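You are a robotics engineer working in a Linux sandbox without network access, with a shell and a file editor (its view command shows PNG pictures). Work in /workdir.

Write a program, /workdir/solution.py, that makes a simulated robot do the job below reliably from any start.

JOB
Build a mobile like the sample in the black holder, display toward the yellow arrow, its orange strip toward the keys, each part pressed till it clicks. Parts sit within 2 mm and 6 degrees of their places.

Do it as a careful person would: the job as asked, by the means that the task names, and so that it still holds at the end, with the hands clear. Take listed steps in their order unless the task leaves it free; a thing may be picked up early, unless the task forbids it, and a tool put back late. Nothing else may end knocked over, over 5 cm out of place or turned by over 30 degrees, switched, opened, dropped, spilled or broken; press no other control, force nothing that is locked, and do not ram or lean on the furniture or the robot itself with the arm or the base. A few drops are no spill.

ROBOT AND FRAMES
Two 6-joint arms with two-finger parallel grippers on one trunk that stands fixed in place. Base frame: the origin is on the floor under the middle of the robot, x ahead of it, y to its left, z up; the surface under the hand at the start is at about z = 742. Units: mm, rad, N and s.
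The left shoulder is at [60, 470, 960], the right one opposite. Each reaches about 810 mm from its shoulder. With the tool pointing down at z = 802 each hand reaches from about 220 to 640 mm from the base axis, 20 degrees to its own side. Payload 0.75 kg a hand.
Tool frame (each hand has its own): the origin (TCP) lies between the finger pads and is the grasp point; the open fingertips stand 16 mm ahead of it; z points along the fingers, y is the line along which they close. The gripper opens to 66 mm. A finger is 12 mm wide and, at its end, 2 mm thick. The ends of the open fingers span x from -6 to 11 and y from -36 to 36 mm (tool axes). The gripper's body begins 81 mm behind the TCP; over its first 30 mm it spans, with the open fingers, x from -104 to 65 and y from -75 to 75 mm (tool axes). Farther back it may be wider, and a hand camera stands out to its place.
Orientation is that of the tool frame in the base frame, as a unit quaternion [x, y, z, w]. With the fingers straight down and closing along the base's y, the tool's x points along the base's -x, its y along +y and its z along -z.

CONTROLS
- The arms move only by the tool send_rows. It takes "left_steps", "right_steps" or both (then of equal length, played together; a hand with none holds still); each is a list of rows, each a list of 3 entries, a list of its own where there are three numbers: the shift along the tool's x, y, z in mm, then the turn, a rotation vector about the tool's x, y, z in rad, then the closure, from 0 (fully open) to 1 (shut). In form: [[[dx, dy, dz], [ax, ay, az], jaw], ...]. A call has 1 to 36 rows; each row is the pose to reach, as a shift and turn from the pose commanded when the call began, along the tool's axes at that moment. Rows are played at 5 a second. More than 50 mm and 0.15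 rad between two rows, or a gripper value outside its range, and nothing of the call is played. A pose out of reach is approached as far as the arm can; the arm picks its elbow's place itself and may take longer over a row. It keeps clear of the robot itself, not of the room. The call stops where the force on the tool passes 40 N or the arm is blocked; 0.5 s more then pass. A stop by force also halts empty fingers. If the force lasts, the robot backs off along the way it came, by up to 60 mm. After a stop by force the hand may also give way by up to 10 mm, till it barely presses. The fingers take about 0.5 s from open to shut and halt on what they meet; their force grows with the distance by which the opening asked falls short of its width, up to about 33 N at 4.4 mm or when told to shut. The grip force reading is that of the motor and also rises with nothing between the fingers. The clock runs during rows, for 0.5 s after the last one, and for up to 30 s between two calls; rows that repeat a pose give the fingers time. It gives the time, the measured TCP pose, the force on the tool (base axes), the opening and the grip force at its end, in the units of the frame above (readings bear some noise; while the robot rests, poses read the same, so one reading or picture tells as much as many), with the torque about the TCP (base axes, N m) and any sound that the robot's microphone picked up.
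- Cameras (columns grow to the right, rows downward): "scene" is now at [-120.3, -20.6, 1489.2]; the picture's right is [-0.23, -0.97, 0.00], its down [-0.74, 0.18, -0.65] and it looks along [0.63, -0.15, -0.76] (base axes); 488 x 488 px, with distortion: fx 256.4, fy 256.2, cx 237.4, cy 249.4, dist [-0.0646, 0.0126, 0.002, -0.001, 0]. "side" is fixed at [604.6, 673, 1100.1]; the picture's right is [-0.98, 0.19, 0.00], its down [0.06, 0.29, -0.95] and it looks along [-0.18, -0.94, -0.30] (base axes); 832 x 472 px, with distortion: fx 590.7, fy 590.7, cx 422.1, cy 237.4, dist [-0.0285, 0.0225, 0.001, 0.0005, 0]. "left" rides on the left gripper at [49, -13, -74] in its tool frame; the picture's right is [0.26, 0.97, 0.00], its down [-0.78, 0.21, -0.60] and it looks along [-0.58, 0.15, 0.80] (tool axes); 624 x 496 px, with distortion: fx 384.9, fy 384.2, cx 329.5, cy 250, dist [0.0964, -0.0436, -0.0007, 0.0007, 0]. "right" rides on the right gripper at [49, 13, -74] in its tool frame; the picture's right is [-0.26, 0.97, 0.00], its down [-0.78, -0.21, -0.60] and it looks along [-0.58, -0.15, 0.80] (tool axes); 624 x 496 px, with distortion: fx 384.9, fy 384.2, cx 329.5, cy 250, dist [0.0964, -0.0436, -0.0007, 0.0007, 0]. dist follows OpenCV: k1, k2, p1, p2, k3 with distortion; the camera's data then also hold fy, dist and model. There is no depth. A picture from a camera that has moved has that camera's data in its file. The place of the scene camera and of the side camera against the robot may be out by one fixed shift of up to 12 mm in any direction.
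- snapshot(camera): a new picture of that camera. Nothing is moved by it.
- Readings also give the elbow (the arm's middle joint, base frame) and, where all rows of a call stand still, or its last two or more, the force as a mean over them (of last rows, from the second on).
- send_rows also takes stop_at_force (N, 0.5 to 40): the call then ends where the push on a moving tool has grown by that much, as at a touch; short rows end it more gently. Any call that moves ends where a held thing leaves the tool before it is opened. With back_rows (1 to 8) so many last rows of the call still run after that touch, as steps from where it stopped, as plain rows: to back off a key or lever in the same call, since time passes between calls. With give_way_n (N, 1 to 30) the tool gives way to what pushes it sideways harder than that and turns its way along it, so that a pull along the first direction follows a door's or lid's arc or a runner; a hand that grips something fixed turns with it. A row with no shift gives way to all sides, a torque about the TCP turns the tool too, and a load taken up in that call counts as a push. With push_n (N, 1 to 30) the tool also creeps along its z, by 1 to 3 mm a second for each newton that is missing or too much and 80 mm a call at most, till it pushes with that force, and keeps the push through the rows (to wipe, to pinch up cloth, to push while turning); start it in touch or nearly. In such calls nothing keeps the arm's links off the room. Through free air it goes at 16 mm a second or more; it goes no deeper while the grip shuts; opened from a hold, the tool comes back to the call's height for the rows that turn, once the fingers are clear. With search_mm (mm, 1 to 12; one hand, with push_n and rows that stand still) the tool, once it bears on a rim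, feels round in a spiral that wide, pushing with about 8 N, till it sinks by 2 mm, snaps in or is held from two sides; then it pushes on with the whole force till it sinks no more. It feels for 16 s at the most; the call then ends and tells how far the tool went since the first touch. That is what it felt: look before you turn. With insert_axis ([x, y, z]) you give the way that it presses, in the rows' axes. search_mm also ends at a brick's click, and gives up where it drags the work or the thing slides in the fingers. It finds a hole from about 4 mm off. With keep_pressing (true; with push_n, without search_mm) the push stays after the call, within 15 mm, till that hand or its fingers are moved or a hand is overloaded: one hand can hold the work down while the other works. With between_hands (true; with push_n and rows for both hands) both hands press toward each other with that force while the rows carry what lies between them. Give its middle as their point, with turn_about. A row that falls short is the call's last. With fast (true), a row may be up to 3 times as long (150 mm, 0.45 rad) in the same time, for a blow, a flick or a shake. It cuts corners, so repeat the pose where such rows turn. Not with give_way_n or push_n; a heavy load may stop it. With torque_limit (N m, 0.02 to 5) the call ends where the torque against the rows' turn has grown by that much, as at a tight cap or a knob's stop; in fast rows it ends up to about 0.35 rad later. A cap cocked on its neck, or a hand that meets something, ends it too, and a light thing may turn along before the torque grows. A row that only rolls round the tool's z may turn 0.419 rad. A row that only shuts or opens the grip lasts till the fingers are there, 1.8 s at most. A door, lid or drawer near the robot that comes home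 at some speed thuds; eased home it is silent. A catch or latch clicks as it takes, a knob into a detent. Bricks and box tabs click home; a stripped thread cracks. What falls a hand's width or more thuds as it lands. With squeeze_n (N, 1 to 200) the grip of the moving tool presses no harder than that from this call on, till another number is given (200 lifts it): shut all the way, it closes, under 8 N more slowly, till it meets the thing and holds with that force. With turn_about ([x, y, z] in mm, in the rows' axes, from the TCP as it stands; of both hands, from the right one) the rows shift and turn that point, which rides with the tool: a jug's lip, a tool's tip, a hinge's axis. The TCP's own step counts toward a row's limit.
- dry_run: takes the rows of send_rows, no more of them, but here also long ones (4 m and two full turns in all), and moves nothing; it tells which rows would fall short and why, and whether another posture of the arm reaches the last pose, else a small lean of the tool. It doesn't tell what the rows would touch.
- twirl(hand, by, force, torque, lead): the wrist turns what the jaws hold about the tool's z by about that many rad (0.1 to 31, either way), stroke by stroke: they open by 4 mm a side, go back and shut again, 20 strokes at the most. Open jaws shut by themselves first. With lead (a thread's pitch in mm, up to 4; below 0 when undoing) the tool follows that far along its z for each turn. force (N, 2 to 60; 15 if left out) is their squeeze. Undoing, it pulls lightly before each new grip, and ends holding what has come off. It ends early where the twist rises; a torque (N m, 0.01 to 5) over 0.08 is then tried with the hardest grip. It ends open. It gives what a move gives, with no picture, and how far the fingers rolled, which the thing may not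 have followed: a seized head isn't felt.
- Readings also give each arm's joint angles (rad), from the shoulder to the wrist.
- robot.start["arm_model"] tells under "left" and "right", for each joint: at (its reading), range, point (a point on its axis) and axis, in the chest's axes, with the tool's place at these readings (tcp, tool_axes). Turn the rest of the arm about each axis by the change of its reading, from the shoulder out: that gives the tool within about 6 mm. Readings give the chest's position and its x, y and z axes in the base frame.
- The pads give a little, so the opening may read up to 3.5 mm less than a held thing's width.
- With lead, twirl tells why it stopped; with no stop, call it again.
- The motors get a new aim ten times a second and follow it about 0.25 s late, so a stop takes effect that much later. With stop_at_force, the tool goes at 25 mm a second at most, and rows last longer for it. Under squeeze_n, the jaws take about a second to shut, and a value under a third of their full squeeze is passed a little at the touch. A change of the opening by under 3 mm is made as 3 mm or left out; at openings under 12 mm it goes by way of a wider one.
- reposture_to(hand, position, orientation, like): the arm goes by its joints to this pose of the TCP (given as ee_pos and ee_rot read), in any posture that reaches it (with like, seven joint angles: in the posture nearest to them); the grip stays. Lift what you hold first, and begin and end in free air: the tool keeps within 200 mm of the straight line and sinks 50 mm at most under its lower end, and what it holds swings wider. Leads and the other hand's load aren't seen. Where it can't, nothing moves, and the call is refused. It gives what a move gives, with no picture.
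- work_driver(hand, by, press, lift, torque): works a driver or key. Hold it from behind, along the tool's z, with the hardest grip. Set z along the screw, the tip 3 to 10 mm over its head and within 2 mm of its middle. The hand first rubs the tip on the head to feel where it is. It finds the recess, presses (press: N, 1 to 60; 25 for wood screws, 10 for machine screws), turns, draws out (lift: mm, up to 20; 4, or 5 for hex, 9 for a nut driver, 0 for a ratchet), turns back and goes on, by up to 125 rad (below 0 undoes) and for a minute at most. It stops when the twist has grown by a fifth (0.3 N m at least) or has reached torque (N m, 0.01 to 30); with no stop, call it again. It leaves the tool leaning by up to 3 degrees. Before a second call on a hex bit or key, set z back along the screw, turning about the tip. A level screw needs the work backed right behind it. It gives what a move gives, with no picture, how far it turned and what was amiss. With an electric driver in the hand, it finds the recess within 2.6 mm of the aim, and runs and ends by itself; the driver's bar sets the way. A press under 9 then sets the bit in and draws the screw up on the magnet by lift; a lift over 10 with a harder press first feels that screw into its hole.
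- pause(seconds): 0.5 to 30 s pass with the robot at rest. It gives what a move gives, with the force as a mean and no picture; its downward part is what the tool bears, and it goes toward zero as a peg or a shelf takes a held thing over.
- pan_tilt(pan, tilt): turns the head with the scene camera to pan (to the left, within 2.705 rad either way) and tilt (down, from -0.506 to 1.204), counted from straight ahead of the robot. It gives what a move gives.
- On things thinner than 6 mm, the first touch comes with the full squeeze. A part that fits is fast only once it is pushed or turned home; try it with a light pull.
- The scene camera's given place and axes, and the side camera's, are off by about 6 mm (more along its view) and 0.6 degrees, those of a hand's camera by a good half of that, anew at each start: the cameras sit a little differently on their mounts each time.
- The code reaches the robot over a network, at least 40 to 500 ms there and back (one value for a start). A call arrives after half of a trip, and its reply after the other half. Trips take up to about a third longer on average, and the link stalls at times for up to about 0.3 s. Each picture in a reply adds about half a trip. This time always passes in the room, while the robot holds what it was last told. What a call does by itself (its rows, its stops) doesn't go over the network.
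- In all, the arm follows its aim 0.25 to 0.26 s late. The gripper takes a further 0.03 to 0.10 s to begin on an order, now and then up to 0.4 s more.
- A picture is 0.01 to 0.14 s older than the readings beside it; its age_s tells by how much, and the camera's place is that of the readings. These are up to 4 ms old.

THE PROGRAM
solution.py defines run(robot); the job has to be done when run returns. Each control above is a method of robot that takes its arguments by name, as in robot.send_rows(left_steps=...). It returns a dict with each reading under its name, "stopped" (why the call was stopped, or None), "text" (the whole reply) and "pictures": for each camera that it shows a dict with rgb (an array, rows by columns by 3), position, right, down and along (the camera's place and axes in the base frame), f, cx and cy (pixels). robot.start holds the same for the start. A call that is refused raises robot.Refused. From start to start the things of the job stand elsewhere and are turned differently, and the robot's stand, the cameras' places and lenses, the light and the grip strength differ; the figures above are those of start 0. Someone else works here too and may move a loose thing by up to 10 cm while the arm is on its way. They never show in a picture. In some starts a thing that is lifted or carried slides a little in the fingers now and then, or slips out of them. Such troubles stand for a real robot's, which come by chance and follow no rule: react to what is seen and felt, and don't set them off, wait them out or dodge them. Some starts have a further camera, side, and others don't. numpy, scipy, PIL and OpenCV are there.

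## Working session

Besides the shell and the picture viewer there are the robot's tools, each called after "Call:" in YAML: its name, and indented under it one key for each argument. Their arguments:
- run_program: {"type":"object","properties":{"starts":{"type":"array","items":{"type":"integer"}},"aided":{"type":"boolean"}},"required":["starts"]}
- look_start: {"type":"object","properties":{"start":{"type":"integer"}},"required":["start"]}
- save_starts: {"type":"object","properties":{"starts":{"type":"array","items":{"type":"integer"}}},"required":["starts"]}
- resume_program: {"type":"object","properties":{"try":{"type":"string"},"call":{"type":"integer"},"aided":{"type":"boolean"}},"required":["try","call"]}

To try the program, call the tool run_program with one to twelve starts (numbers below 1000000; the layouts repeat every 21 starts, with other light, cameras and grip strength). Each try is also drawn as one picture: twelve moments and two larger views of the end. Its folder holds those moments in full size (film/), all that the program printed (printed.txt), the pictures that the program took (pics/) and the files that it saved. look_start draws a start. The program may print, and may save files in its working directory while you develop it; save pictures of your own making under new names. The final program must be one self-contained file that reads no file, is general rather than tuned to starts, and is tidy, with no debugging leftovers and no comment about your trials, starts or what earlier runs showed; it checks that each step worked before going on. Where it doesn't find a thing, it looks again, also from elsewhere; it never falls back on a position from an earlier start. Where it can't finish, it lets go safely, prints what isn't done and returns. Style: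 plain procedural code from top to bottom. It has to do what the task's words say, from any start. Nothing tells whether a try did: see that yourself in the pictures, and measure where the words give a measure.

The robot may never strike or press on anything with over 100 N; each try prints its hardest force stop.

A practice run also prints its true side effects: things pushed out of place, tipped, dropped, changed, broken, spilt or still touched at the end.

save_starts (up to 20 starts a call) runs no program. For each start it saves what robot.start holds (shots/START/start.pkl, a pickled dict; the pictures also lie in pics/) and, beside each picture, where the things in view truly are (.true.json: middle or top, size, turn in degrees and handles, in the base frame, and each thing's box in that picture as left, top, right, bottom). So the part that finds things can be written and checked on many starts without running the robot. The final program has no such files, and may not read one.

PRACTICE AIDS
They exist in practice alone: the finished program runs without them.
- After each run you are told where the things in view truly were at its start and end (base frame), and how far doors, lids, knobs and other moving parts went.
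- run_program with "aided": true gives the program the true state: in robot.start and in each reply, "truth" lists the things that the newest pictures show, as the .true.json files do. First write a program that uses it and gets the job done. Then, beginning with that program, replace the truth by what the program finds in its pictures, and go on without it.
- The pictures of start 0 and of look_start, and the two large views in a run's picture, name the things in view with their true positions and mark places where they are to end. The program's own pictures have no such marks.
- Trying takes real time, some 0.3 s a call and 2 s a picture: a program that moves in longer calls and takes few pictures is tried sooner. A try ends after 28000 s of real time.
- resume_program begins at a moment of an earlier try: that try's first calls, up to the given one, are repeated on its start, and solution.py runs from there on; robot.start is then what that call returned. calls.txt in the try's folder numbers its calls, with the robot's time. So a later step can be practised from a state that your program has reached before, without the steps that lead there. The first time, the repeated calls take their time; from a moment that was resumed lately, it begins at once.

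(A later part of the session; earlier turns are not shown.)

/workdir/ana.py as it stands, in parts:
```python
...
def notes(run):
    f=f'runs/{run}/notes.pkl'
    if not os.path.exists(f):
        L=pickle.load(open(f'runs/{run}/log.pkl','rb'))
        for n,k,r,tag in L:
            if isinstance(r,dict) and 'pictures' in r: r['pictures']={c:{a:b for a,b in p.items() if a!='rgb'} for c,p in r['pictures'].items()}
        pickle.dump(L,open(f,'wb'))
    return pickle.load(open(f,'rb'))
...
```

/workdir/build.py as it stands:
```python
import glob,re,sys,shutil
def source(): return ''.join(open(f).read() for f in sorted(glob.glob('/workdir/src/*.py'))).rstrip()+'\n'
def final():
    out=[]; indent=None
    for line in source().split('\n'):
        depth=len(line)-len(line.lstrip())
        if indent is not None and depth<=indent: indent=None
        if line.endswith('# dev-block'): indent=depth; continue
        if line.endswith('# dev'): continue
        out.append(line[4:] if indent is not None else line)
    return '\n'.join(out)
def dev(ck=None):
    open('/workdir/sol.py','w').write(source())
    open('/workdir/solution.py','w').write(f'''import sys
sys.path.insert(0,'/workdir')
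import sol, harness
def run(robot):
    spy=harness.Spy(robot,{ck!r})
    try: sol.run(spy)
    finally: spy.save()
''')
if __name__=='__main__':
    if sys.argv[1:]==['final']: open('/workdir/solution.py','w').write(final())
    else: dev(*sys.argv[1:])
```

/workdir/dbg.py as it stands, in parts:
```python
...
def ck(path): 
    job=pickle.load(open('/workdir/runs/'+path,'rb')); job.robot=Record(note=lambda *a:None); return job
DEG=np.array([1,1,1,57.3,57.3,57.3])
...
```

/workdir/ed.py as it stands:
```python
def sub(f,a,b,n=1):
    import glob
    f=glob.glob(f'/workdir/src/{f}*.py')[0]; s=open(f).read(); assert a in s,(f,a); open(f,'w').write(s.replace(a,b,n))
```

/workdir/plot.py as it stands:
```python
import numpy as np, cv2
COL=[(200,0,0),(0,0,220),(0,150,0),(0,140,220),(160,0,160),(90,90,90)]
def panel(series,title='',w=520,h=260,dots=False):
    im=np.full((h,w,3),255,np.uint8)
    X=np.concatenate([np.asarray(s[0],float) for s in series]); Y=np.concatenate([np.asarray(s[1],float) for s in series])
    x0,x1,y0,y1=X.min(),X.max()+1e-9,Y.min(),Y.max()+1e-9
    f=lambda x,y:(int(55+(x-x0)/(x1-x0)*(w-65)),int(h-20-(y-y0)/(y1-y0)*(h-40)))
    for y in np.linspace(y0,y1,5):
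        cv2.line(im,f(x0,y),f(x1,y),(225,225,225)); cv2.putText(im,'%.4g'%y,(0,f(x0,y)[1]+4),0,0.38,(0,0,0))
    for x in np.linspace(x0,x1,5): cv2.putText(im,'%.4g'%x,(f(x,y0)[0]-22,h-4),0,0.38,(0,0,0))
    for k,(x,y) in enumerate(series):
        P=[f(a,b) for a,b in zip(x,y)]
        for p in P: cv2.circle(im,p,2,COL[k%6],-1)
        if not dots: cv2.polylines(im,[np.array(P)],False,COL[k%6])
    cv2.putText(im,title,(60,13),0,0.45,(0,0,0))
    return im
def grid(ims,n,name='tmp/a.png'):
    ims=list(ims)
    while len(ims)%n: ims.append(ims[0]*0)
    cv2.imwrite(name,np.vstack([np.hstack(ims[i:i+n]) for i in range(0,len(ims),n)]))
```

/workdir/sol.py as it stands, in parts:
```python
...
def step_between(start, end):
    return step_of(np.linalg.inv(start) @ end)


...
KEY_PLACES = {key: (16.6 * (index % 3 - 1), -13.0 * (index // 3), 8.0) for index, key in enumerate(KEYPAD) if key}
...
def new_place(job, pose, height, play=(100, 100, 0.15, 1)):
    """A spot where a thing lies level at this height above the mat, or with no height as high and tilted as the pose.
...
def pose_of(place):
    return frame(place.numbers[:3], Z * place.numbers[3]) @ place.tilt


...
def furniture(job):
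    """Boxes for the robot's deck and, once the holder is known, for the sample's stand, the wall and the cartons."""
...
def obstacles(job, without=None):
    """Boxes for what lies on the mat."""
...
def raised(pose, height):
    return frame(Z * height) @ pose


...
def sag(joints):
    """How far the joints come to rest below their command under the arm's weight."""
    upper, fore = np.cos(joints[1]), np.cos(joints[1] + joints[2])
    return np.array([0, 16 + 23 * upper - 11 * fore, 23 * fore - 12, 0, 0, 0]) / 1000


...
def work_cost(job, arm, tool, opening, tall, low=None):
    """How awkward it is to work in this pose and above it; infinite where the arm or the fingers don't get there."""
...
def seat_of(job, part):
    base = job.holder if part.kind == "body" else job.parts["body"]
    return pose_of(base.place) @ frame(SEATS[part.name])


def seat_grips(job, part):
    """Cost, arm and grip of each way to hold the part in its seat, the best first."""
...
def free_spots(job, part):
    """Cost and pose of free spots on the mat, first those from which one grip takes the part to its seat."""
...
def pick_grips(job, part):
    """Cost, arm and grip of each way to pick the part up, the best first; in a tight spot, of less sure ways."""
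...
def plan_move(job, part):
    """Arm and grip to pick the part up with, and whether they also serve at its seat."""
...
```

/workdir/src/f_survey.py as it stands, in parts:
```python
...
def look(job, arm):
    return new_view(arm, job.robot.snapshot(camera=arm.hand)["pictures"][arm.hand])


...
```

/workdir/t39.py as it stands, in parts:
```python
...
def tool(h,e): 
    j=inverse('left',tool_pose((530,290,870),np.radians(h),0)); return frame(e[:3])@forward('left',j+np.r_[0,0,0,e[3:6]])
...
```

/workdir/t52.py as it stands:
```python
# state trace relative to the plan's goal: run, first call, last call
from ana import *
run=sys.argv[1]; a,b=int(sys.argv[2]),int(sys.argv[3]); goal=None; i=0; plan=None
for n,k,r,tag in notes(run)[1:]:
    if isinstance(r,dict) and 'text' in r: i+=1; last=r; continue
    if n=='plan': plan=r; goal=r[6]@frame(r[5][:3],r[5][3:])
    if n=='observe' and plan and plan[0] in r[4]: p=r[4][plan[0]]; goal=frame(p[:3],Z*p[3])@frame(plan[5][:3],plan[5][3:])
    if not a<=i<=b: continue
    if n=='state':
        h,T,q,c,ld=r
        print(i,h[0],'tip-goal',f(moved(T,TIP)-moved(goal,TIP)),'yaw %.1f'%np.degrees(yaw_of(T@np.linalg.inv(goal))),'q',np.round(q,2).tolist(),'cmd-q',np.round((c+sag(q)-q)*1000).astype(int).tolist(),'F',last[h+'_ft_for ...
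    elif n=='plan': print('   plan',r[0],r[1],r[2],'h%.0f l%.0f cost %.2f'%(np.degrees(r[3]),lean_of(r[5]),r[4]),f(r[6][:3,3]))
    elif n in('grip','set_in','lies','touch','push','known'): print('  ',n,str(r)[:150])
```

```bash
cd /workdir && cat > t53.py <<'EOF'
from dbg import *
import glob
print(sorted(glob.glob('runs/025_start18/ck_*')))
job=ck('025_start18/ck_cover.pkl'); part=job.parts['cover']; print(part.place and part.place.numbers, [a.load and 1 for a in job.arms.values()])
job=ck('025_start18/ck_hash.pkl'); part=job.parts['cover']; print(part.place.numbers, step_between(pose_of(job.holder.place),pose_of(part.place))*DEG)
for k in KEY_PLACES:
    job.parts[k].place=new_place(job,seat_of(job,job.parts[k]),22)
show=lambda ways:[print('  ',round(c,2),a.hand,round(np.degrees(g.heading)),round(np.degrees(g.lean)),g.skew,g.tool[:3,3].round(1)) for c,a,g in ways]
st=pick_grips(job,part); en=seat_grips(job,part); print(len(st),len(en)); show(st[:8]); print(); show(en[:30])
t=time.time(); sp=free_spots(job,part); print(len(sp),time.time()-t,[round(c,1) for c,_ in sp[::10]])
tall,low=furniture(job),obstacles(job,part)
for c,a,g in st[:50:5]: print(a.hand,round(np.degrees(g.heading)),round(np.degrees(g.lean)),[ (round(o,1)) for o,s in sp if work_cost(job,a,s@g.tool,g.opening,tall,low)<99][:10])
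print(plan_move(job,part))
EOF
python t53.py
```

```text
['runs/025_start18/ck_0.pkl', 'runs/025_start18/ck_1.pkl', 'runs/025_start18/ck_2.pkl', 'runs/025_start18/ck_3.pkl', 'runs/025_start18/ck_4.pkl', 'runs/025_start18/ck_5.pkl', 'runs/025_start18/ck_6.pkl', 'runs/025_start18/ck_7.pkl', 'runs/025_start18/ck_8.pkl', 'runs/025_start18/ck_9.pkl', 'runs/025_start18/ck_body.pkl', 'runs/025_start18/ck_call.pkl', 'runs/025_start18/ck_cover.pkl', 'runs/025_start18/ck_display.pkl', 'runs/025_start18/ck_end.pkl', 'runs/025_start18/ck_hash.pkl', 'runs/025_start18/ck_last.pkl', 'runs/025_start18/ck_star.pkl']
None [1, None]
[251.18 133.43 741.89  -1.2 ] [-249.65  -62.03    0.09    0.      0.    -23.56]
195 14
   0.1 left 270 14 0 [ 0.  18.6 17.3]
   0.11 left 270 8 0 [ 0.  18.  17.4]
   0.17 left 270 20 0 [ 0.  19.2 17.1]
   0.21 left 90 -8 0 [-0.  11.4 18.3]
   0.23 left 270 3 0 [ 0.  17.4 17.3]
   0.25 left 90 -3 0 [-0.  10.8 17.7]
   0.28 left 270 8 0 [ 0.  38.2 17.4]
   0.29 left 90 -14 0 [-0.  12.2 18.9]

   0.66 right 270 -26 0.0 [ 0.  13.7 19.6]
   0.71 right 270 -20 0.0 [ 0.  -9.2 19.4]
   0.73 right 270 -20 0.0 [ 0.  14.6 19.4]
   0.79 right 270 -14 0.0 [  0.  -28.4  18.9]
   0.8 right 270 -14 0.0 [ 0.  -8.4 18.9]
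   0.91 right 270 -26 0.0 [  0.  -10.1  19.6]
   0.93 right 270 -20 0.0 [  0.  -29.2  19.4]
   0.95 right 270 -8 0.0 [  0.  -27.6  18.3]
   1.16 right 270 -26 0.0 [  0.  -30.1  19.6]
   1.17 right 270 -26 0.0 [ 0.  33.9 19.6]
   1.52 right 270 -3 0.0 [  0.  -27.   17.7]
   1.67 right 270 -8 0.0 [ 0.  -7.6 18.3]
   2.18 right 270 -14 0.0 [ 0.  15.4 18.9]
   2.25 right 270 -20 0.0 [ 0.  34.8 19.4]
300 1.1579020023345947 [np.float64(0.9), np.float64(0.9), np.float64(0.9), np.float64(0.9), np.float64(1.0), np.float64(1.0), np.float64(1.0), np.float64(1.1), np.float64(1.1), np.float64(1.2), np.float64(1.6), np.float64(3.0), np.float64(4.1), np.float64(9.2), np.float64(9.2), np.float64(9.2), np.float64(9.2), np.float64(9.2), np.float64(9.2), np.float64(9.2), np.float64(9.2), np.float64(9.2), np.float64(9.2), np.float64(9.3), np.float64(9.3), np.float64(9.3), np.float64(9.3), np.float64(9.3), np.float64(9.3), np.float64(9.4)]
left 270 14 [np.float64(0.9), np.float64(1.0), np.float64(1.0), np.float64(1.0), np.float64(1.0), np.float64(1.0), np.float64(1.0), np.float64(1.0), np.float64(1.0), np.float64(1.0)]
left 90 -3 [np.float64(0.9), np.float64(1.0), np.float64(1.0), np.float64(1.0), np.float64(1.0), np.float64(1.0), np.float64(1.0), np.float64(1.0), np.float64(1.0), np.float64(1.0)]
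left 270 14 [np.float64(0.9), np.float64(1.0), np.float64(1.0), np.float64(1.0), np.float64(1.0), np.float64(1.0), np.float64(1.0), np.float64(1.0), np.float64(1.0), np.float64(1.0)]
left 90 -3 [np.float64(0.9), np.float64(1.0), np.float64(1.0), np.float64(1.0), np.float64(1.0), np.float64(1.0), np.float64(1.0), np.float64(1.0), np.float64(1.0), np.float64(1.0)]
left 90 -8 [np.float64(0.9), np.float64(1.0), np.float64(1.0), np.float64(1.0), np.float64(1.0), np.float64(1.0), np.float64(1.0), np.float64(1.0), np.float64(1.0), np.float64(1.0)]
left 90 -26 [np.float64(0.9), np.float64(1.0), np.float64(1.0), np.float64(1.0), np.float64(1.0), np.float64(1.0), np.float64(1.0), np.float64(1.0), np.float64(1.0), np.float64(1.0)]
left 270 14 [np.float64(0.9), np.float64(1.0), np.float64(1.0), np.float64(1.0), np.float64(1.0), np.float64(1.0), np.float64(1.0), np.float64(1.0), np.float64(1.0), np.float64(1.0)]
left 270 3 [np.float64(0.9), np.float64(1.0), np.float64(1.0), np.float64(1.0), np.float64(1.0), np.float64(1.0), np.float64(1.0), np.float64(1.0), np.float64(1.0), np.float64(1.0)]
left 270 3 [np.float64(0.9), np.float64(1.0), np.float64(1.0), np.float64(1.0), np.float64(1.0), np.float64(1.0), np.float64(1.0), np.float64(1.0), np.float64(1.0), np.float64(1.0)]
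left 90 -14 [np.float64(0.9), np.float64(1.0), np.float64(1.0), np.float64(1.0), np.float64(1.0), np.float64(1.0), np.float64(1.0), np.float64(1.0), np.float64(1.0), np.float64(1.0)]
(namespace(hand='left', errors=array([-0.  , -0.  , -0.  , -0.  , -0.02, -0.03,  0.59,  2.24, -0.96, -0.  ,  0.  , -0.  ]), mount=array([[  0.26,  -0.78,  -0.58,  48.88],
       [  0.97,   0.2 ,   0.15, -12.61],
       [ -0.  ,  -0.6 ,   0.8 , -73.79],
       [  0.  ,   0.  ,   0.  ,   1.  ]]), command=array([[  -1.  ,    0.02,   -0.01,  330.69],
       [   0.02,    1.  ,    0.01,  402.2 ],
       [   0.01,    0.01,   -1.  , 1008.7 ],
       [   0.  ,    0.  ,    0.  ,    1.  ]]), joints=array([-0.25, -1.61,  1.82,  0.  ,  1.39, -0.22]), width=65.7, jaw=0.0, load=None), namespace(tool=array([[-0.  , -1.  , -0.  ,  0.  ],
       [-0.97,  0.  , -0.24, 18.6 ],
       [ 0.24,  0.  , -0.97, 17.34],
       [ 0.  ,  0.  ,  0.  ,  1.  ]]), heading=np.float64(4.71238898038469), skew=0, lean=np.float64(0.24434609527920614), opening=66.0, cost=np.float64(0.041671590444707314)), False)
```

View /workdir/runs/025_start18/film.png

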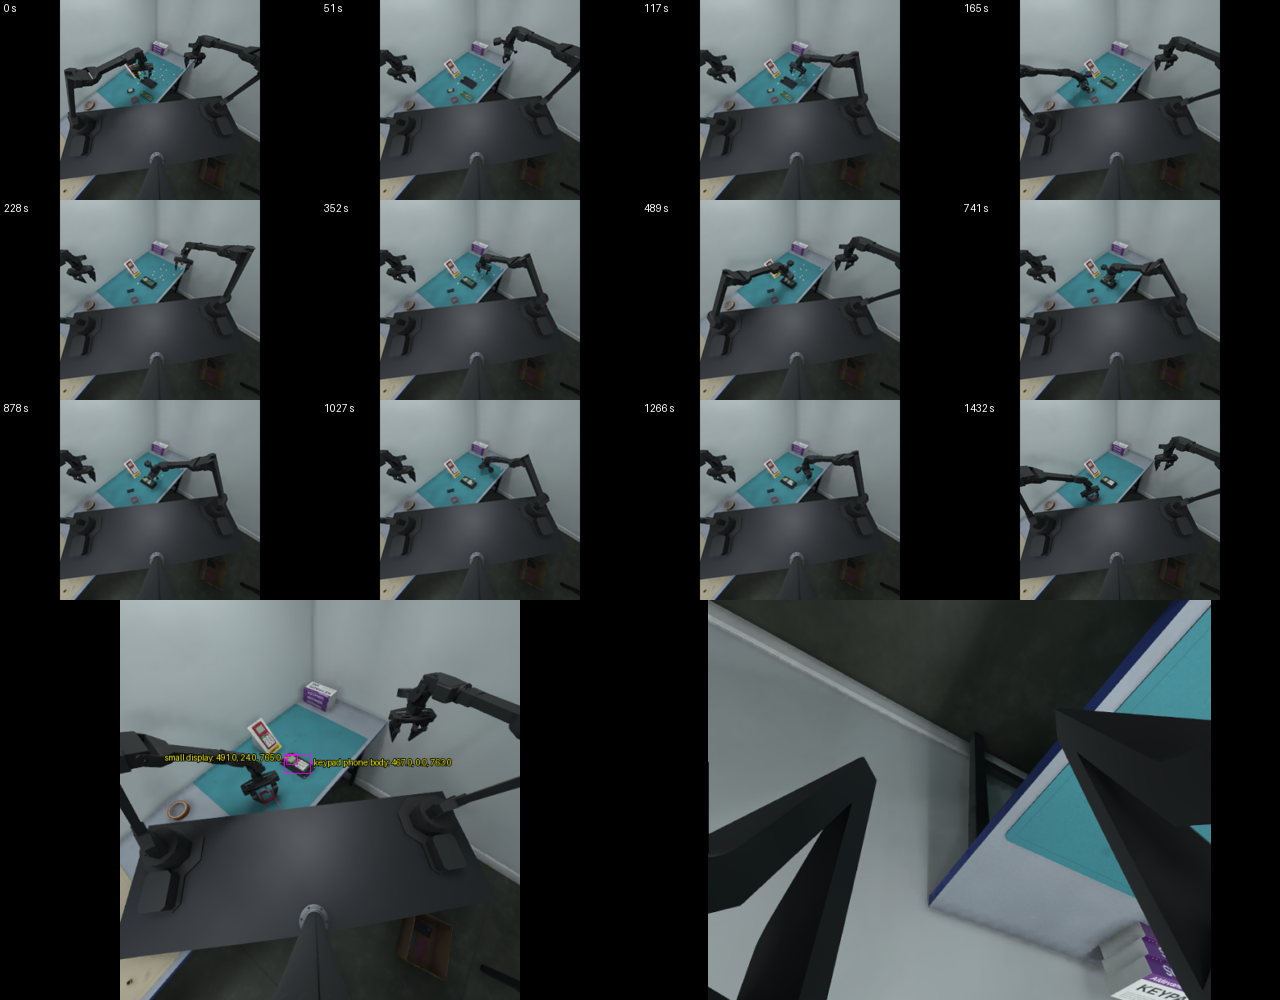

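```bash
cd /workdir && python - <<'EOF'
from ed import sub
sub('g','work_cost(job, arm, spot @ held, min(OPEN, arm.width + 14), tall, low), spot)','work_cost(job, arm, raised(spot, 4) @ held, min(OPEN, arm.width + 14), tall, low), spot)')
EOF
python t52.py 025_start4 329 380 | cut -c1-190;  python t52.py 025_start4 435 500 | cut -c1-190
```

```text
329 l tip-goal (-6.0 0.1 31.7) yaw 84.8 q [-0.8, -0.58, 0.96, 0.0, 1.35, -0.04] cmd-q [2, -14, -3, -2, 1, -4] F [2.1, -1.3, -1.1] w 66.0
   plan 2 left False h270 l-48 cost 3.21 (657.3 177.2 743.2)
330 l tip-goal (-98.6 -36.6 57.1) yaw -24.7 q [-0.73, -0.42, 0.7, 0.48, 1.2, -0.86] cmd-q [6, 14, -5, 11, -3, -13] F [-5.8, 4.7, 1.2] w 66.0
331 l tip-goal (-1.2 -2.4 38.1) yaw -0.1 q [-0.68, -0.2, 0.49, 0.89, 1.08, -1.56] cmd-q [3, 18, -2, 9, -1, -5] F [-5.0, 3.5, 1.4] w 66.0
   known ('2', 0.9694658517837524, array([-0.4,  1.8,  0. ,  0. ,  0. ,  0. ]), np.float64(121.69817521249536))
333 l tip-goal (0.3 -3.0 14.4) yaw -0.0 q [-0.68, -0.15, 0.47, 0.9, 1.05, -1.59] cmd-q [6, 19, -8, 10, -2, -6] F [-7.9, 6.3, 1.4] w 33.0
334 l tip-goal (1.1 -2.1 12.4) yaw -0.3 q [-0.68, -0.14, 0.47, 0.91, 1.05, -1.59] cmd-q [5, 20, -6, 12, 4, -9] F [-5.1, 3.3, 2.8] w 33.0
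335 l tip-goal (0.3 0.1 9.1) yaw -0.2 q [-0.68, -0.15, 0.49, 0.92, 1.05, -1.6] cmd-q [5, 28, -22, 5, 14, 0] F [-4.0, 3.1, 1.9] w 33.0
336 l tip-goal (-1.2 1.0 5.2) yaw 0.3 q [-0.68, -0.15, 0.5, 0.92, 1.04, -1.62] cmd-q [4, 33, -33, 5, 14, 7] F [-4.5, 3.6, 2.8] w 33.0
337 l tip-goal (4.0 -2.3 16.3) yaw 0.6 q [-0.68, -0.14, 0.45, 0.92, 1.06, -1.61] cmd-q [5, -3, 10, 10, -1, -5] F [5.2, -4.1, -0.5] w 37.0
338 l tip-goal (2.6 -2.1 25.6) yaw 0.8 q [-0.68, -0.16, 0.46, 0.9, 1.07, -1.59] cmd-q [0, -19, 17, 5, -3, 3] F [8.5, -7.6, -3.0] w 37.0
339 l tip-goal (0.6 -1.1 41.4) yaw 0.7 q [-0.68, -0.2, 0.47, 0.89, 1.1, -1.55] cmd-q [1, -27, 20, 11, -10, -9] F [2.5, -0.9, -3.2] w 66.0
   plan 2 left False h270 l-48 cost 3.58 (657.1 177.6 743.4)
340 l tip-goal (0.7 -1.8 37.5) yaw 0.0 q [-0.68, -0.2, 0.49, 0.89, 1.08, -1.56] cmd-q [1, -2, 12, 5, -4, -4] F [2.0, -2.2, 0.1] w 66.0
   known ('2', 0.9785359501838684, array([-0.5,  0.5,  0. ,  0. ,  0. ,  0. ]), np.float64(119.11636959704641))
342 l tip-goal (1.6 -3.3 14.4) yaw -0.1 q [-0.68, -0.14, 0.45, 0.89, 1.06, -1.58] cmd-q [2, 12, 8, 16, -5, -17] F [-8.6, 7.0, 2.5] w 33.0
343 l tip-goal (1.1 -1.1 11.2) yaw -0.3 q [-0.68, -0.14, 0.47, 0.91, 1.05, -1.6] cmd-q [2, 21, -15, 1, 14, 3] F [1.4, -0.6, 0.4] w 33.0
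344 l tip-goal (0.4 -0.5 9.4) yaw 0.1 q [-0.68, -0.14, 0.48, 0.92, 1.05, -1.61] cmd-q [3, 25, -19, -1, 15, 7] F [2.4, -2.6, 0.5] w 33.0
345 l tip-goal (2.5 -1.1 17.6) yaw 0.6 q [-0.68, -0.14, 0.44, 0.91, 1.08, -1.59] cmd-q [3, -1, 15, 9, -9, -9] F [-6.3, 6.1, 1.3] w 37.0
346 l tip-goal (1.4 -1.0 26.6) yaw 0.6 q [-0.68, -0.16, 0.45, 0.89, 1.09, -1.57] cmd-q [0, -19, 15, 2, 0, 1] F [9.0, -7.1, -3.4] w 37.0
347 l tip-goal (1.3 -0.7 47.1) yaw 0.7 q [-0.68, -0.2, 0.45, 0.88, 1.12, -1.54] cmd-q [1, -26, 28, 6, -10, -7] F [7.0, -5.6, -2.9] w 66.0
   plan 2 left False h270 l-48 cost 3.51 (657.0 178.2 743.4)
348 l tip-goal (1.6 -2.4 40.8) yaw -0.1 q [-0.68, -0.2, 0.48, 0.89, 1.08, -1.56] cmd-q [0, 6, 8, 6, 1, -4] F [4.7, -3.7, -0.9] w 66.0
350 l tip-goal (-18.8 11.1 107.1) yaw -65.5 q [-0.64, -0.45, 0.67, 0.67, 1.08, 0.32] cmd-q [7, -18, 11, 0, 1, 11] F [8.5, -6.3, -1.0] w 66.0
351 l tip-goal (-45.5 19.3 170.9) yaw 123.5 q [-0.6, -0.68, 0.84, 0.47, 1.09, 2.09] cmd-q [5, -12, 8, 6, 0, -2] F [7.7, -5.8, 0.6] w 66.0
   plan 2 left False h270 l-48 cost 3.51 (656.9 177.5 743.4)
353 l tip-goal (-15.0 11.4 104.5) yaw -61.1 q [-0.64, -0.42, 0.63, 0.68, 1.09, 0.22] cmd-q [-6, 11, 0, 12, -1, -18] F [-6.9, 7.1, 0.3] w 66.0
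354 l tip-goal (0.4 -0.3 39.6) yaw -0.0 q [-0.68, -0.19, 0.47, 0.88, 1.1, -1.56] cmd-q [-2, 24, -10, 7, 5, -1] F [2.0, -2.1, 2.0] w 66.0
356 l tip-goal (-20.9 8.1 99.4) yaw -51.6 q [-0.67, -0.34, 0.49, 0.7, 1.23, 0.1] cmd-q [7, -21, 12, 4, -8, 5] F [0.2, -1.1, -2.3] w 66.0
357 l tip-goal (-44.3 8.3 170.3) yaw 137.8 q [-0.65, -0.5, 0.52, 0.53, 1.36, 1.87] cmd-q [4, -10, 0, 1, 5, 7] F [5.6, -5.3, -0.1] w 66.0
   plan 2 left False h270 l-48 cost 3.51 (657.3 177.5 743.4)
359 l tip-goal (-12.6 9.0 96.3) yaw -41.9 q [-0.66, -0.31, 0.47, 0.73, 1.21, -0.15] cmd-q [-7, 11, 8, 12, -10, -21] F [-8.1, 6.7, 1.2] w 66.0
360 l tip-goal (3.2 1.6 39.5) yaw 0.3 q [-0.67, -0.18, 0.45, 0.88, 1.1, -1.55] cmd-q [-7, 10, 17, 11, -5, -13] F [-2.0, 3.0, 2.3] w 66.0
362 l tip-goal (-85.4 5.6 154.5) yaw -34.7 q [-0.54, -0.55, 0.55, 0.1, 1.44, -0.58] cmd-q [4, -14, 8, 1, -3, 4] F [2.8, -3.0, -1.6] w 66.0
   known ('8', 0.9550280570983887, array([ 0.4, -0.6,  0. ,  0. ,  0. ,  0. ]), np.float64(304.7446959066757))
   plan 2 left False h270 l-48 cost 3.51 (657.4 177.3 743.4)
364 l tip-goal (0.8 1.8 36.9) yaw 0.5 q [-0.67, -0.2, 0.49, 0.89, 1.08, -1.56] cmd-q [-4, 13, 3, 8, -4, -1] F [-8.1, 6.6, 2.7] w 66.0
   known ('2', 0.9737057685852051, array([-0.8,  0.8,  0. ,  0. ,  0. ,  0. ]), np.float64(117.04210383799122))
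366 l tip-goal (1.2 -0.1 13.8) yaw 0.3 q [-0.67, -0.15, 0.47, 0.9, 1.06, -1.59] cmd-q [-5, 19, -11, 7, -2, -4] F [-7.2, 6.4, 3.3] w 33.0
367 l tip-goal (2.2 -2.2 13.4) yaw -0.2 q [-0.68, -0.14, 0.46, 0.9, 1.05, -1.59] cmd-q [-5, 20, -6, 4, 5, 1] F [-4.2, 3.4, 1.4] w 33.0
368 l tip-goal (-0.3 -0.1 9.2) yaw 0.0 q [-0.68, -0.15, 0.48, 0.9, 1.05, -1.59] cmd-q [-5, 26, -20, 3, 11, 9] F [-5.3, 5.2, 2.3] w 33.0
369 l tip-goal (-1.4 1.3 5.2) yaw 0.1 q [-0.68, -0.14, 0.48, 0.9, 1.06, -1.59] cmd-q [-5, 26, -20, 7, 2, 2] F [-4.9, 4.8, 1.4] w 33.0
370 l tip-goal (-1.5 1.2 5.1) yaw 0.1 q [-0.68, -0.14, 0.48, 0.9, 1.06, -1.59] cmd-q [-5, 33, -20, 15, -11, -13] F [-5.3, 4.7, 3.0] w 33.0
371 l tip-goal (0.6 -1.3 10.7) yaw -0.1 q [-0.68, -0.15, 0.48, 0.91, 1.05, -1.6] cmd-q [-4, 11, -22, 12, -2, -7] F [9.1, -7.6, -3.1] w 37.0
372 l tip-goal (-3.4 0.7 25.6) yaw -0.0 q [-0.68, -0.2, 0.52, 0.89, 1.06, -1.59] cmd-q [1, 9, -21, 2, 0, 5] F [9.2, -6.9, -4.0] w 37.0
373 l tip-goal (-2.4 -1.7 47.9) yaw -0.4 q [-0.68, -0.24, 0.52, 0.87, 1.08, -1.55] cmd-q [3, 5, -26, 10, 0, -8] F [0.4, -0.7, -2.4] w 66.0
   plan 2 left False h270 l-48 cost 4.36 (657.0 177.9 743.5)
374 l tip-goal (-1.0 0.1 45.8) yaw 0.0 q [-0.68, -0.23, 0.51, 0.88, 1.08, -1.56] cmd-q [-1, 31, -23, 12, -1, -7] F [1.0, -1.7, 2.0] w 66.0
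376 l tip-goal (-21.7 8.3 112.9) yaw -50.7 q [-0.67, -0.37, 0.52, 0.7, 1.23, 0.1] cmd-q [7, -3, 1, 5, -12, -1] F [6.1, -5.4, -2.0] w 66.0
377 l tip-goal (-46.4 10.4 173.9) yaw 138.8 q [-0.65, -0.5, 0.51, 0.52, 1.38, 1.89] cmd-q [2, -8, 12, 7, -19, -8] F [4.0, -3.4, -1.0] w 66.0
   plan 2 left False h270 l-48 cost 4.36 (657.0 177.5 743.5)
379 l tip-goal (-15.4 10.7 110.0) yaw -46.2 q [-0.66, -0.34, 0.48, 0.72, 1.23, -0.02] cmd-q [-7, 30, -7, 11, -8, -17] F [1.6, -0.6, 1.6] w 66.0
380 l tip-goal (0.1 1.7 45.5) yaw 0.1 q [-0.68, -0.21, 0.48, 0.88, 1.1, -1.56] cmd-q [-3, 41, -25, 6, 1, -4] F [1.5, -1.2, 1.2] w 66.0
   plan 3 left True h90 l26 cost 0.25 (432.1 -53.6 743.4)
436 l tip-goal (110.3 105.6 37.8) yaw -26.9 q [-0.77, -0.35, 0.6, 0.18, 1.06, -1.9] cmd-q [-4, 7, -9, 3, -14, -15] F [7.9, -7.0, -1.8] w 66.0
437 l tip-goal (-2.1 5.9 32.6) yaw 0.1 q [-0.85, -0.36, 0.67, -0.39, 1.01, -2.19] cmd-q [-4, 9, -23, 0, -6, -1] F [2.8, -4.9, -2.8] w 66.0
   known ('3', 0.9711328744888306, array([ 0.1, -0.5,  0. ,  0. ,  0. ,  0. ]), np.float64(138.53787993396722))
   known ('6', 0.9771808981895447, array([-1. ,  0.2,  0. ,  0. ,  0. , -0. ]), np.float64(145.12408190132834))
439 l tip-goal (0.2 3.8 19.8) yaw -0.2 q [-0.85, -0.33, 0.67, -0.4, 0.97, -2.17] cmd-q [-8, 40, -32, -4, -14, 2] F [-4.4, 5.7, 1.5] w 27.1
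440 l tip-goal (-1.0 -0.8 16.0) yaw 0.1 q [-0.85, -0.32, 0.67, -0.41, 0.95, -2.17] cmd-q [-5, 38, -28, -5, -13, 8] F [-6.2, 7.1, 1.0] w 27.1
441 l tip-goal (1.2 -2.8 15.5) yaw -0.1 q [-0.85, -0.32, 0.67, -0.42, 0.93, -2.15] cmd-q [-5, 42, -32, 3, 1, -4] F [1.8, -2.1, 1.7] w 27.1
442 l tip-goal (-0.7 0.0 11.7) yaw -0.2 q [-0.85, -0.32, 0.68, -0.41, 0.93, -2.15] cmd-q [-5, 46, -41, 8, 5, -13] F [-2.0, 3.0, 2.2] w 27.1
443 l tip-goal (-1.8 1.4 5.5) yaw -0.3 q [-0.85, -0.31, 0.68, -0.41, 0.93, -2.15] cmd-q [-5, 41, -38, 8, -6, -14] F [-6.6, 6.8, 2.0] w 27.1
444 l tip-goal (1.2 -0.6 3.4) yaw 0.5 q [-0.85, -0.3, 0.68, -0.41, 0.91, -2.16] cmd-q [-5, 42, -35, 2, -2, -4] F [-2.2, 3.1, 2.2] w 27.1
445 l tip-goal (0.0 0.6 -0.2) yaw 0.3 q [-0.85, -0.3, 0.67, -0.41, 0.92, -2.16] cmd-q [-5, 38, -29, -1, -9, 6] F [-6.4, 7.2, 1.5] w 27.1
446 l tip-goal (1.2 -0.5 4.4) yaw 0.1 q [-0.85, -0.3, 0.67, -0.41, 0.93, -2.16] cmd-q [-5, 7, -25, -4, -12, 6] F [-0.2, 0.8, -2.4] w 0.0
   grip ('3', array([-0. , -0.6,  0.2, -0. ]), array([-1.2,  0.5, -4.4, -0. ]), 0.0, np.float64(27.0))
447 l tip-goal (-2.4 2.3 21.1) yaw -0.2 q [-0.85, -0.34, 0.69, -0.4, 0.95, -2.17] cmd-q [0, 7, -14, 5, -4, -9] F [6.5, -6.5, -3.2] w 0.0
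448 l tip-goal (-1.2 1.7 42.2) yaw -0.2 q [-0.85, -0.37, 0.67, -0.39, 1.0, -2.19] cmd-q [1, -1, -15, 0, -15, -4] F [-0.9, 0.8, -3.2] w 65.8
   plan 3 left True h90 l32 cost 0.48 (432.0 -53.4 743.6)
449 l tip-goal (-4.2 0.2 37.7) yaw -0.4 q [-0.83, -0.4, 0.78, -0.53, 0.89, -2.06] cmd-q [5, 10, -9, -5, -9, 6] F [4.6, -6.2, -1.7] w 65.8
   known ('3', 0.9662929773330688, array([4.3, 2.2, 0. , 0. , 0. , 0.3]), np.float64(144.2098888775895))
   known ('6', 0.9811553359031677, array([-0.8, -0. ,  0. ,  0. ,  0. ,  0. ]), np.float64(151.65057313893044))
   plan 3 left True h90 l32 cost 0.48 (427.4 -55.3 743.7)
451 l tip-goal (-1.5 4.5 36.2) yaw -0.1 q [-0.88, -0.48, 0.95, -0.43, 0.69, -2.38] cmd-q [-5, 9, -7, -4, -21, 5] F [1.8, -1.5, -1.5] w 65.8
   known ('3', 0.9745751023292542, array([0. , 0.1, 0. , 0. , 0. , 0. ]), np.float64(142.83948678468997))
   known ('6', 0.9804036617279053, array([-0.5, -0.1,  0. ,  0. ,  0. ,  0. ]), np.float64(152.381467018931))
453 l tip-goal (0.1 1.5 19.9) yaw -0.0 q [-0.88, -0.45, 0.95, -0.46, 0.64, -2.34] cmd-q [-7, 34, -19, -5, -18, 10] F [-2.2, 3.0, 1.5] w 26.8
454 l tip-goal (0.0 -0.3 17.3) yaw -0.3 q [-0.88, -0.44, 0.94, -0.48, 0.64, -2.32] cmd-q [-7, 34, -16, 1, -21, 1] F [-2.5, 3.3, 1.5] w 26.8
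455 l tip-goal (0.9 -1.1 15.7) yaw 0.2 q [-0.88, -0.44, 0.95, -0.48, 0.62, -2.33] cmd-q [-6, 38, -20, 1, -10, 1] F [-1.8, 1.1, 2.7] w 26.8
456 l tip-goal (-0.6 1.2 9.6) yaw -0.2 q [-0.88, -0.43, 0.95, -0.47, 0.62, -2.32] cmd-q [-6, 36, -22, -7, -12, 3] F [-3.3, 4.2, 2.1] w 26.8
457 l tip-goal (0.5 -2.4 10.4) yaw 0.1 q [-0.88, -0.43, 0.94, -0.49, 0.61, -2.32] cmd-q [-4, 39, -18, -4, -10, 3] F [-0.6, 0.1, 1.1] w 26.8
458 l tip-goal (0.8 -0.4 5.1) yaw 0.1 q [-0.88, -0.42, 0.95, -0.48, 0.6, -2.32] cmd-q [-4, 36, -19, -2, -3, 1] F [1.3, -0.4, 0.7] w 26.8
459 l tip-goal (-2.3 1.7 -1.0) yaw -0.1 q [-0.88, -0.41, 0.95, -0.48, 0.61, -2.32] cmd-q [-4, 34, -19, -6, -16, 8] F [-4.2, 5.3, 2.5] w 26.8
460 l tip-goal (0.1 -1.6 2.5) yaw -0.3 q [-0.88, -0.41, 0.94, -0.48, 0.61, -2.31] cmd-q [-4, 1, -8, -8, -26, 8] F [0.7, -0.3, -3.2] w 26.8
461 l tip-goal (1.4 -1.8 3.5) yaw 0.1 q [-0.88, -0.41, 0.94, -0.48, 0.6, -2.32] cmd-q [-3, 6, -13, -5, -12, 3] F [3.3, -4.9, -3.0] w 26.8
462 l tip-goal (1.7 -1.1 3.3) yaw 0.0 q [-0.88, -0.41, 0.94, -0.47, 0.6, -2.32] cmd-q [-3, 8, -12, -3, -9, 0] F [4.3, -4.5, -3.1] w 26.8
463 l tip-goal (-1.2 0.8 1.3) yaw 0.0 q [-0.88, -0.41, 0.95, -0.47, 0.61, -2.33] cmd-q [-2, 13, -19, -6, -10, 4] F [0.4, -0.8, -3.5] w 26.8
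464 l tip-goal (-1.5 0.0 3.3) yaw 0.1 q [-0.88, -0.42, 0.94, -0.48, 0.61, -2.33] cmd-q [-3, 4, -17, 2, -15, 3] F [1.4, -3.2, -2.0] w 30.8
465 l tip-goal (-4.3 3.2 18.8) yaw -0.0 q [-0.88, -0.46, 0.96, -0.46, 0.64, -2.35] cmd-q [1, 2, -5, -5, -6, -1] F [5.4, -6.2, -4.1] w 30.8
466 l tip-goal (-5.0 2.2 42.0) yaw -0.2 q [-0.88, -0.5, 0.95, -0.44, 0.69, -2.38] cmd-q [1, 2, -15, -3, -21, 2] F [0.4, 0.3, -4.4] w 65.8
   plan 3 left True h90 l26 cost 0.45 (427.4 -55.3 743.7)
467 l tip-goal (-0.9 3.3 47.2) yaw -0.4 q [-0.89, -0.46, 0.83, -0.3, 0.83, -2.51] cmd-q [-5, 31, -20, 10, -14, -14] F [-3.4, 6.0, 0.6] w 65.8
   known ('3', 0.9725751280784607, array([0.1, 0.3, 0. , 0. , 0. , 0. ]), np.float64(153.34560572066422))
   known ('6', 0.9788227677345276, array([-0.2, -0.2,  0. ,  0. ,  0. ,  0. ]), np.float64(160.483979242899))
   known ('0', 0.9835023880004883, array([-0.6, -0.4,  0. ,  0. ,  0. , -0. ]), np.float64(205.23639978527353))
469 l tip-goal (-0.0 2.7 18.5) yaw 0.1 q [-0.9, -0.41, 0.83, -0.3, 0.78, -2.51] cmd-q [-7, 35, -26, -1, -12, -5] F [-4.9, 7.0, 1.6] w 26.8
470 l tip-goal (-0.9 -0.9 15.2) yaw 0.4 q [-0.9, -0.4, 0.82, -0.32, 0.77, -2.5] cmd-q [-6, 32, -20, 3, -16, 3] F [-4.4, 5.3, 2.3] w 26.8
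471 l tip-goal (-0.4 -0.4 11.0) yaw -0.2 q [-0.9, -0.39, 0.82, -0.31, 0.77, -2.49] cmd-q [-6, 30, -19, 5, -16, -2] F [-5.5, 5.3, 1.4] w 26.8
472 l tip-goal (1.3 -0.4 11.2) yaw -0.1 q [-0.9, -0.39, 0.82, -0.31, 0.76, -2.5] cmd-q [-5, 37, -21, -2, -13, -2] F [-1.8, 3.3, 1.4] w 26.8
473 l tip-goal (-0.2 0.8 4.6) yaw -0.2 q [-0.9, -0.38, 0.82, -0.3, 0.76, -2.5] cmd-q [-5, 31, -16, -8, -19, -1] F [-4.5, 6.6, 1.8] w 26.8
474 l tip-goal (0.5 -1.7 4.2) yaw 0.4 q [-0.9, -0.37, 0.82, -0.32, 0.75, -2.5] cmd-q [-4, 35, -17, -1, -13, 2] F [-1.8, 2.2, 1.1] w 26.8
475 l tip-goal (-0.1 -1.3 1.9) yaw 0.2 q [-0.9, -0.37, 0.81, -0.32, 0.75, -2.5] cmd-q [-4, 34, -15, 3, -13, 5] F [-2.8, 3.3, 1.6] w 26.8
476 l tip-goal (0.8 -0.3 0.1) yaw 0.2 q [-0.9, -0.37, 0.82, -0.31, 0.74, -2.5] cmd-q [-4, 35, -20, 2, -2, 7] F [0.9, -1.5, 0.0] w 26.8
477 l tip-goal (0.2 -0.5 6.7) yaw -0.2 q [-0.9, -0.38, 0.82, -0.31, 0.76, -2.49] cmd-q [-4, 13, -19, 0, -17, 5] F [-0.7, 1.5, -0.4] w 0.0
479 l tip-goal (-0.7 1.0 17.1) yaw -0.6 q [-0.9, -0.4, 0.82, -0.3, 0.79, -2.5] cmd-q [0, -16, 7, 0, -2, -10] F [5.1, -5.7, -3.4] w 0.0
480 l tip-goal (1.6 -1.4 42.7) yaw -0.4 q [-0.9, -0.44, 0.81, -0.28, 0.82, -2.52] cmd-q [1, -13, -1, -1, 1, -6] F [2.7, -3.6, -2.8] w 66.0
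   plan 3 left True h90 l32 cost 0.56 (427.3 -55.6 743.7)
481 l tip-goal (-1.8 -1.2 32.0) yaw -0.2 q [-0.89, -0.47, 0.94, -0.43, 0.67, -2.39] cmd-q [4, -7, 4, -2, 0, 3] F [4.9, -5.5, -2.2] w 66.0
   known ('3', 0.24349696934223175, array([2.9, 5.5, 0. , 0. , 0. , 0.4]), np.float64(138.80637239321015))
   known ('6', 0.9794243574142456, array([-0.2, -0.2,  0. ,  0. ,  0. ,  0. ]), np.float64(147.88007638964788))
   plan 3 left True h90 l32 cost 0.56 (415.3 -48.5 743.7)
483 l tip-goal (-2.0 -1.3 31.3) yaw -0.2 q [-0.87, -0.48, 0.96, -0.53, 0.73, -2.16] cmd-q [2, -9, 5, 5, -2, -4] F [2.5, -4.9, -2.6] w 66.0
   known ('3', 0.9793317317962646, array([ 0.3, -0.2,  0. ,  0. ,  0. , -0. ]), np.float64(137.49257569414368))
485 l tip-goal (-3.2 0.7 9.8) yaw -0.3 q [-0.87, -0.44, 0.97, -0.55, 0.69, -2.13] cmd-q [7, 16, 4, -8, -9, 9] F [-1.3, 0.4, 2.3] w 27.1
486 l tip-goal (0.5 0.6 5.5) yaw -0.1 q [-0.86, -0.43, 0.97, -0.56, 0.67, -2.11] cmd-q [3, 14, 4, 2, -7, -4] F [0.7, -0.5, 1.1] w 27.1
487 l tip-goal (1.0 0.0 4.5) yaw 0.0 q [-0.86, -0.43, 0.97, -0.57, 0.66, -2.11] cmd-q [3, 18, 3, -1, -7, -1] F [0.0, -0.5, 2.7] w 27.1
488 l tip-goal (1.6 0.1 1.4) yaw 0.2 q [-0.86, -0.43, 0.97, -0.57, 0.66, -2.11] cmd-q [3, 18, 3, -8, -1, 4] F [0.6, -0.3, 2.5] w 27.1
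489 l tip-goal (0.6 -0.4 0.0) yaw 0.2 q [-0.86, -0.42, 0.97, -0.58, 0.65, -2.1] cmd-q [3, 18, 1, -2, 5, 2] F [1.1, -0.8, 1.1] w 27.1
490 l tip-goal (-0.6 0.4 -0.5) yaw -0.1 q [-0.86, -0.42, 0.97, -0.58, 0.66, -2.09] cmd-q [2, 1, 3, -3, -5, 0] F [-0.6, -0.4, -0.8] w 13.6
   grip ('3', array([-0.6,  0.4, -0. , -0. ]), array([ 0.6, -0.4,  0.5,  0. ]), 13.6, np.float64(27.0))
491 l tip-goal (-2.0 1.8 31.6) yaw -0.2 q [-0.86, -0.49, 0.99, -0.54, 0.71, -2.14] cmd-q [0, -10, 1, 4, 6, -9] F [4.9, -6.2, -2.9] w 13.6
492 l tip-goal (-14.8 38.2 37.3) yaw -78.8 q [-0.91, -0.52, 0.93, -0.18, 0.93, -1.06] cmd-q [-8, -13, -5, 8, 0, 1] F [0.2, 1.2, -2.3] w 13.6
493 l tip-goal (-8.4 67.7 47.7) yaw -123.3 q [-0.94, -0.54, 0.9, 0.04, 1.07, -0.43] cmd-q [-31, 14, -28, 192, 109, 567] F [-2.5, 2.6, 0.3] w 0.0
495 l tip-goal (-39.4 68.7 179.2) yaw -47.3 q [-0.84, -0.64, 0.67, -0.3, 1.54, -1.65] cmd-q [4, -3, -7, -1, 8, -8] F [2.8, -3.5, -0.4] w 65.8
   known ('5', 0.9780452847480774, array([-0.2,  0.1,  0. ,  0. ,  0. ,  0. ]), np.float64(286.91175723197034))
   known ('6', 0.9716315865516663, array([ 0.2, -0.4,  0. ,  0. ,  0. , -0. ]), np.float64(313.1490564125553))
   known ('0', 0.9710876941680908, array([-0.2,  0.3,  0. ,  0. ,  0. ,  0. ]), np.float64(290.0200997575919))
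497 l tip-goal (135.0 130.6 181.0) yaw -1.9 q [-0.52, -0.55, 0.57, -0.49, 1.29, -2.04] cmd-q [-4, 20, -26, -2, 8, -12] F [-4.2, 1.7, 0.2] w 65.8
   known ('7', 0.9702771306037903, array([0.1, 0.3, 0. , 0. , 0. , 0. ]), np.float64(321.2879534041414))
   known ('8', 0.9838674068450928, array([-0.4,  0.2,  0. ,  0. ,  0. ,  0. ]), np.float64(300.65601103944965))
   known ('9', 0.9601973295211792, array([-0.4, -0.1,  0. ,  0. ,  0. , -0. ]), np.float64(343.78978737874826))
   plan 3 left True h180 l-20 cost 0.84 (445.2 9.4 743.6)
499 l tip-goal (52.3 31.8 91.1) yaw 55.8 q [-0.73, -0.54, 0.8, -0.14, 1.03, -1.19] cmd-q [-5, 13, 0, 1, 1, 3] F [2.8, -2.0, 0.6] w 65.8
500 l tip-goal (2.3 -2.0 41.8) yaw 0.5 q [-0.92, -0.54, 0.96, 0.16, 0.82, -0.47] cmd-q [-1, 8, 6, 2, -1, 7] F [0.7, -1.3, 0.5] w 65.8
```

```bash
cd /workdir && cat > t54.py <<'EOF'
from ana import *
import collections,re
C=collections.Counter(); ex={}
for s in (11,12,14,16,17,18,19,20,0,2,4,13):
    i=0
    for n,k,r,tag in notes(f'025_start{s}')[1:]:
        if isinstance(r,dict) and 'text' in r:
            i+=1
            if n=='snapshot': continue
            for l in r['text'].split('\n'):
                key=re.sub(r'-?[0-9.]+','#',l)[:90]; C[key]+=1; ex.setdefault(key,(s,i,l[:250]))
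for k,c in C.most_common(): print(c,ex[k])
EOF
python t54.py | cut -c1-330
cat > t55.py <<'EOF'
# radial offset of command vs reached, running mean
from ana import *
for s in (11,12,14,16,17,18,19,20,0,2,4,13):
    R={'left':[],'right':[]}
    for n,k,r,tag in notes(f'025_start{s}')[1:]:
        if n=='state':
            h,T,q,c,ld=r; c=c+sag(q)
            if abs(c-q).max()<0.08: R[h].append((c-q)[2]*1000*np.sin(q[2]/2)*0.3)
    for h in R: 
        a=np.array(R[h]); print(s,h[0],len(a),' '.join('%.1f'%a[i:i+40].mean() for i in range(0,len(a)-20,40)))
EOF
python t55.py
```

```text
10864 (11, 1, 'clock: 0.8')
10864 (11, 1, 'left_ee_pos: [333.4, 115.1, 988.8]')
10864 (11, 1, 'left_ee_rot: [0.003, 1.0, 0.01, -0.008]')
10864 (11, 1, 'left_ft_force: [-0.9, 1.2, -2.0]')
10864 (11, 1, 'left_ft_torque: [-0.1, 0.02, -0.01]')
10864 (11, 1, 'left_width: 65.9')
10864 (11, 1, 'left_gripper_force: 0.0')
10864 (11, 1, 'left_joint angles: [0.915, 0.337, 0.0, 1.351, 0.0, 1.48, 0.908]')
10864 (11, 1, 'left_elbow: [155.0, 347.0, 1224.0]')
10864 (11, 1, 'right_ee_pos: [313.4, -163.4, 1049.4]')
10864 (11, 1, 'right_ee_rot: [-0.003, 1.0, -0.008, -0.006]')
10864 (11, 1, 'right_ft_force: [0.9, -0.3, 0.0]')
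10864 (11, 1, 'right_ft_torque: [-0.01, 0.08, 0.04]')
10864 (11, 1, 'right_width: 65.9')
10864 (11, 1, 'right_gripper_force: 0.1')
10864 (11, 1, 'right_joint angles: [0.88, 0.143, 0.0, 1.424, 0.0, 1.593, 0.874]')
10864 (11, 1, 'right_elbow: [125.2, -391.0, 1248.1]')
10864 (11, 1, 'chest position: [-0.1, 0.1, 960.1]')
10864 (11, 1, 'chest axes: [[1.0, 0.0, 0.0], [0.0, 1.0, 0.0], [0.0, 0.0, 1.0]]')
10864 (11, 1, 'head pan, tilt: [-0.04, 1.031]')
7733 (11, 3, "right joints allow a turn about the tool's z of: [2.793, -3.316]")
3264 (11, 5, 'left_mean force: [1.99, -2.19, 1.43]')
3264 (11, 5, 'right_mean force: [2.65, 0.78, 0.84]')
3101 (11, 4, "left joints allow a turn about the tool's z of: [4.887, -1.047]")
185 (11, 197, 'heard: snap')
3 (12, 452, 'stopped in row 8 (right hand): the held thing left the tool; the commanded pose is now the measured one')
3 (4, 477, 'stopped in row 3 (left hand): the held thing left the tool; the commanded pose is now the measured one')
1 (4, 370, 'left hand out of reach, approached as far as the arm can: row 1 (row 1: joint 2 at its end (1 is at the shoulder); short by 6.0 mm and 0.0 rad)')
11 l 147 0.2 -0.3 0.2 0.2
11 r 778 0.1 0.3 -0.1 -0.2 0.3 0.2 0.2 0.5 0.2 0.5 0.5 1.0 0.6 0.3 0.3 0.6 0.2 0.2 -0.2
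12 l 113 -0.4 0.2 -0.1
12 r 679 -0.3 -0.3 -0.6 -1.0 0.1 -1.4 -0.8 -1.2 -0.1 0.5 0.6 0.2 0.5 0.7 0.9 0.6 0.7
14 l 450 -0.4 -0.1 0.1 -0.4 0.1 -0.0 -0.6 -0.7 -0.4 -0.9 -1.1
14 r 654 0.0 0.2 0.1 0.5 0.5 0.1 0.8 1.1 0.6 -0.3 0.4 -0.2 0.4 0.5 0.7 0.5
16 l 507 0.4 0.6 0.8 0.4 0.2 -0.2 0.4 0.6 0.6 0.4 0.3 -0.6 -0.2
16 r 284 -0.1 0.5 -0.1 0.3 0.7 0.2 0.7
17 l 180 -0.4 0.1 -0.1 0.2
17 r 666 0.0 0.1 0.1 0.6 0.4 0.9 1.0 0.7 1.1 1.1 1.2 1.0 1.6 1.4 1.5 0.6 1.4
18 l 109 -0.5 -0.4 -0.3
18 r 780 -0.3 0.1 0.2 0.8 0.6 0.4 -0.3 -0.1 0.3 0.2 -0.6 0.5 0.5 0.4 0.8 0.8 1.5 1.0 1.1
19 l 123 -0.1 -0.1 -0.8
19 r 649 -0.2 0.4 0.3 0.4 0.4 0.9 0.5 0.5 0.9 0.7 1.0 0.5 0.6 0.7 0.9 1.6
20 l 269 -0.4 -0.2 0.2 0.6 0.8 0.6 0.8
20 r 854 -0.2 -0.1 -0.0 0.5 0.7 0.8 0.7 0.5 0.8 1.1 0.9 0.6 1.1 1.3 1.5 1.4 1.6 1.5 2.1 1.9 1.3
0 l 115 -0.4 -0.1 0.3
0 r 751 0.5 0.4 0.1 0.1 -0.4 -0.7 0.1 0.2 0.1 0.0 0.2 -0.0 -0.1 -0.2 -0.0 0.0 -0.2 -0.3 0.3
2 l 183 -0.1 -0.1 0.3 -0.2 0.5
2 r 662 -0.0 0.3 -0.3 0.1 0.3 0.2 0.2 0.4 -0.1 -0.1 -0.3 -0.0 0.5 -0.3 0.1 0.1 1.0
4 l 807 0.2 0.3 0.5 0.6 0.7 0.5 -0.5 -1.8 -0.8 0.2 0.2 0.5 -0.2 0.1 -0.7 -0.3 -0.4 -0.2 -0.6 -1.4
4 r 226 0.1 0.3 2.1 1.6 2.2 3.0
13 l 95 0.4 0.8
13 r 745 -0.1 -0.3 -0.2 -1.0 -0.8 -1.1 -0.8 -1.2 -1.5 -1.2 -1.5 -1.9 -1.6 -1.2 -1.4 -1.2 -0.7 -1.0 -0.6
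```

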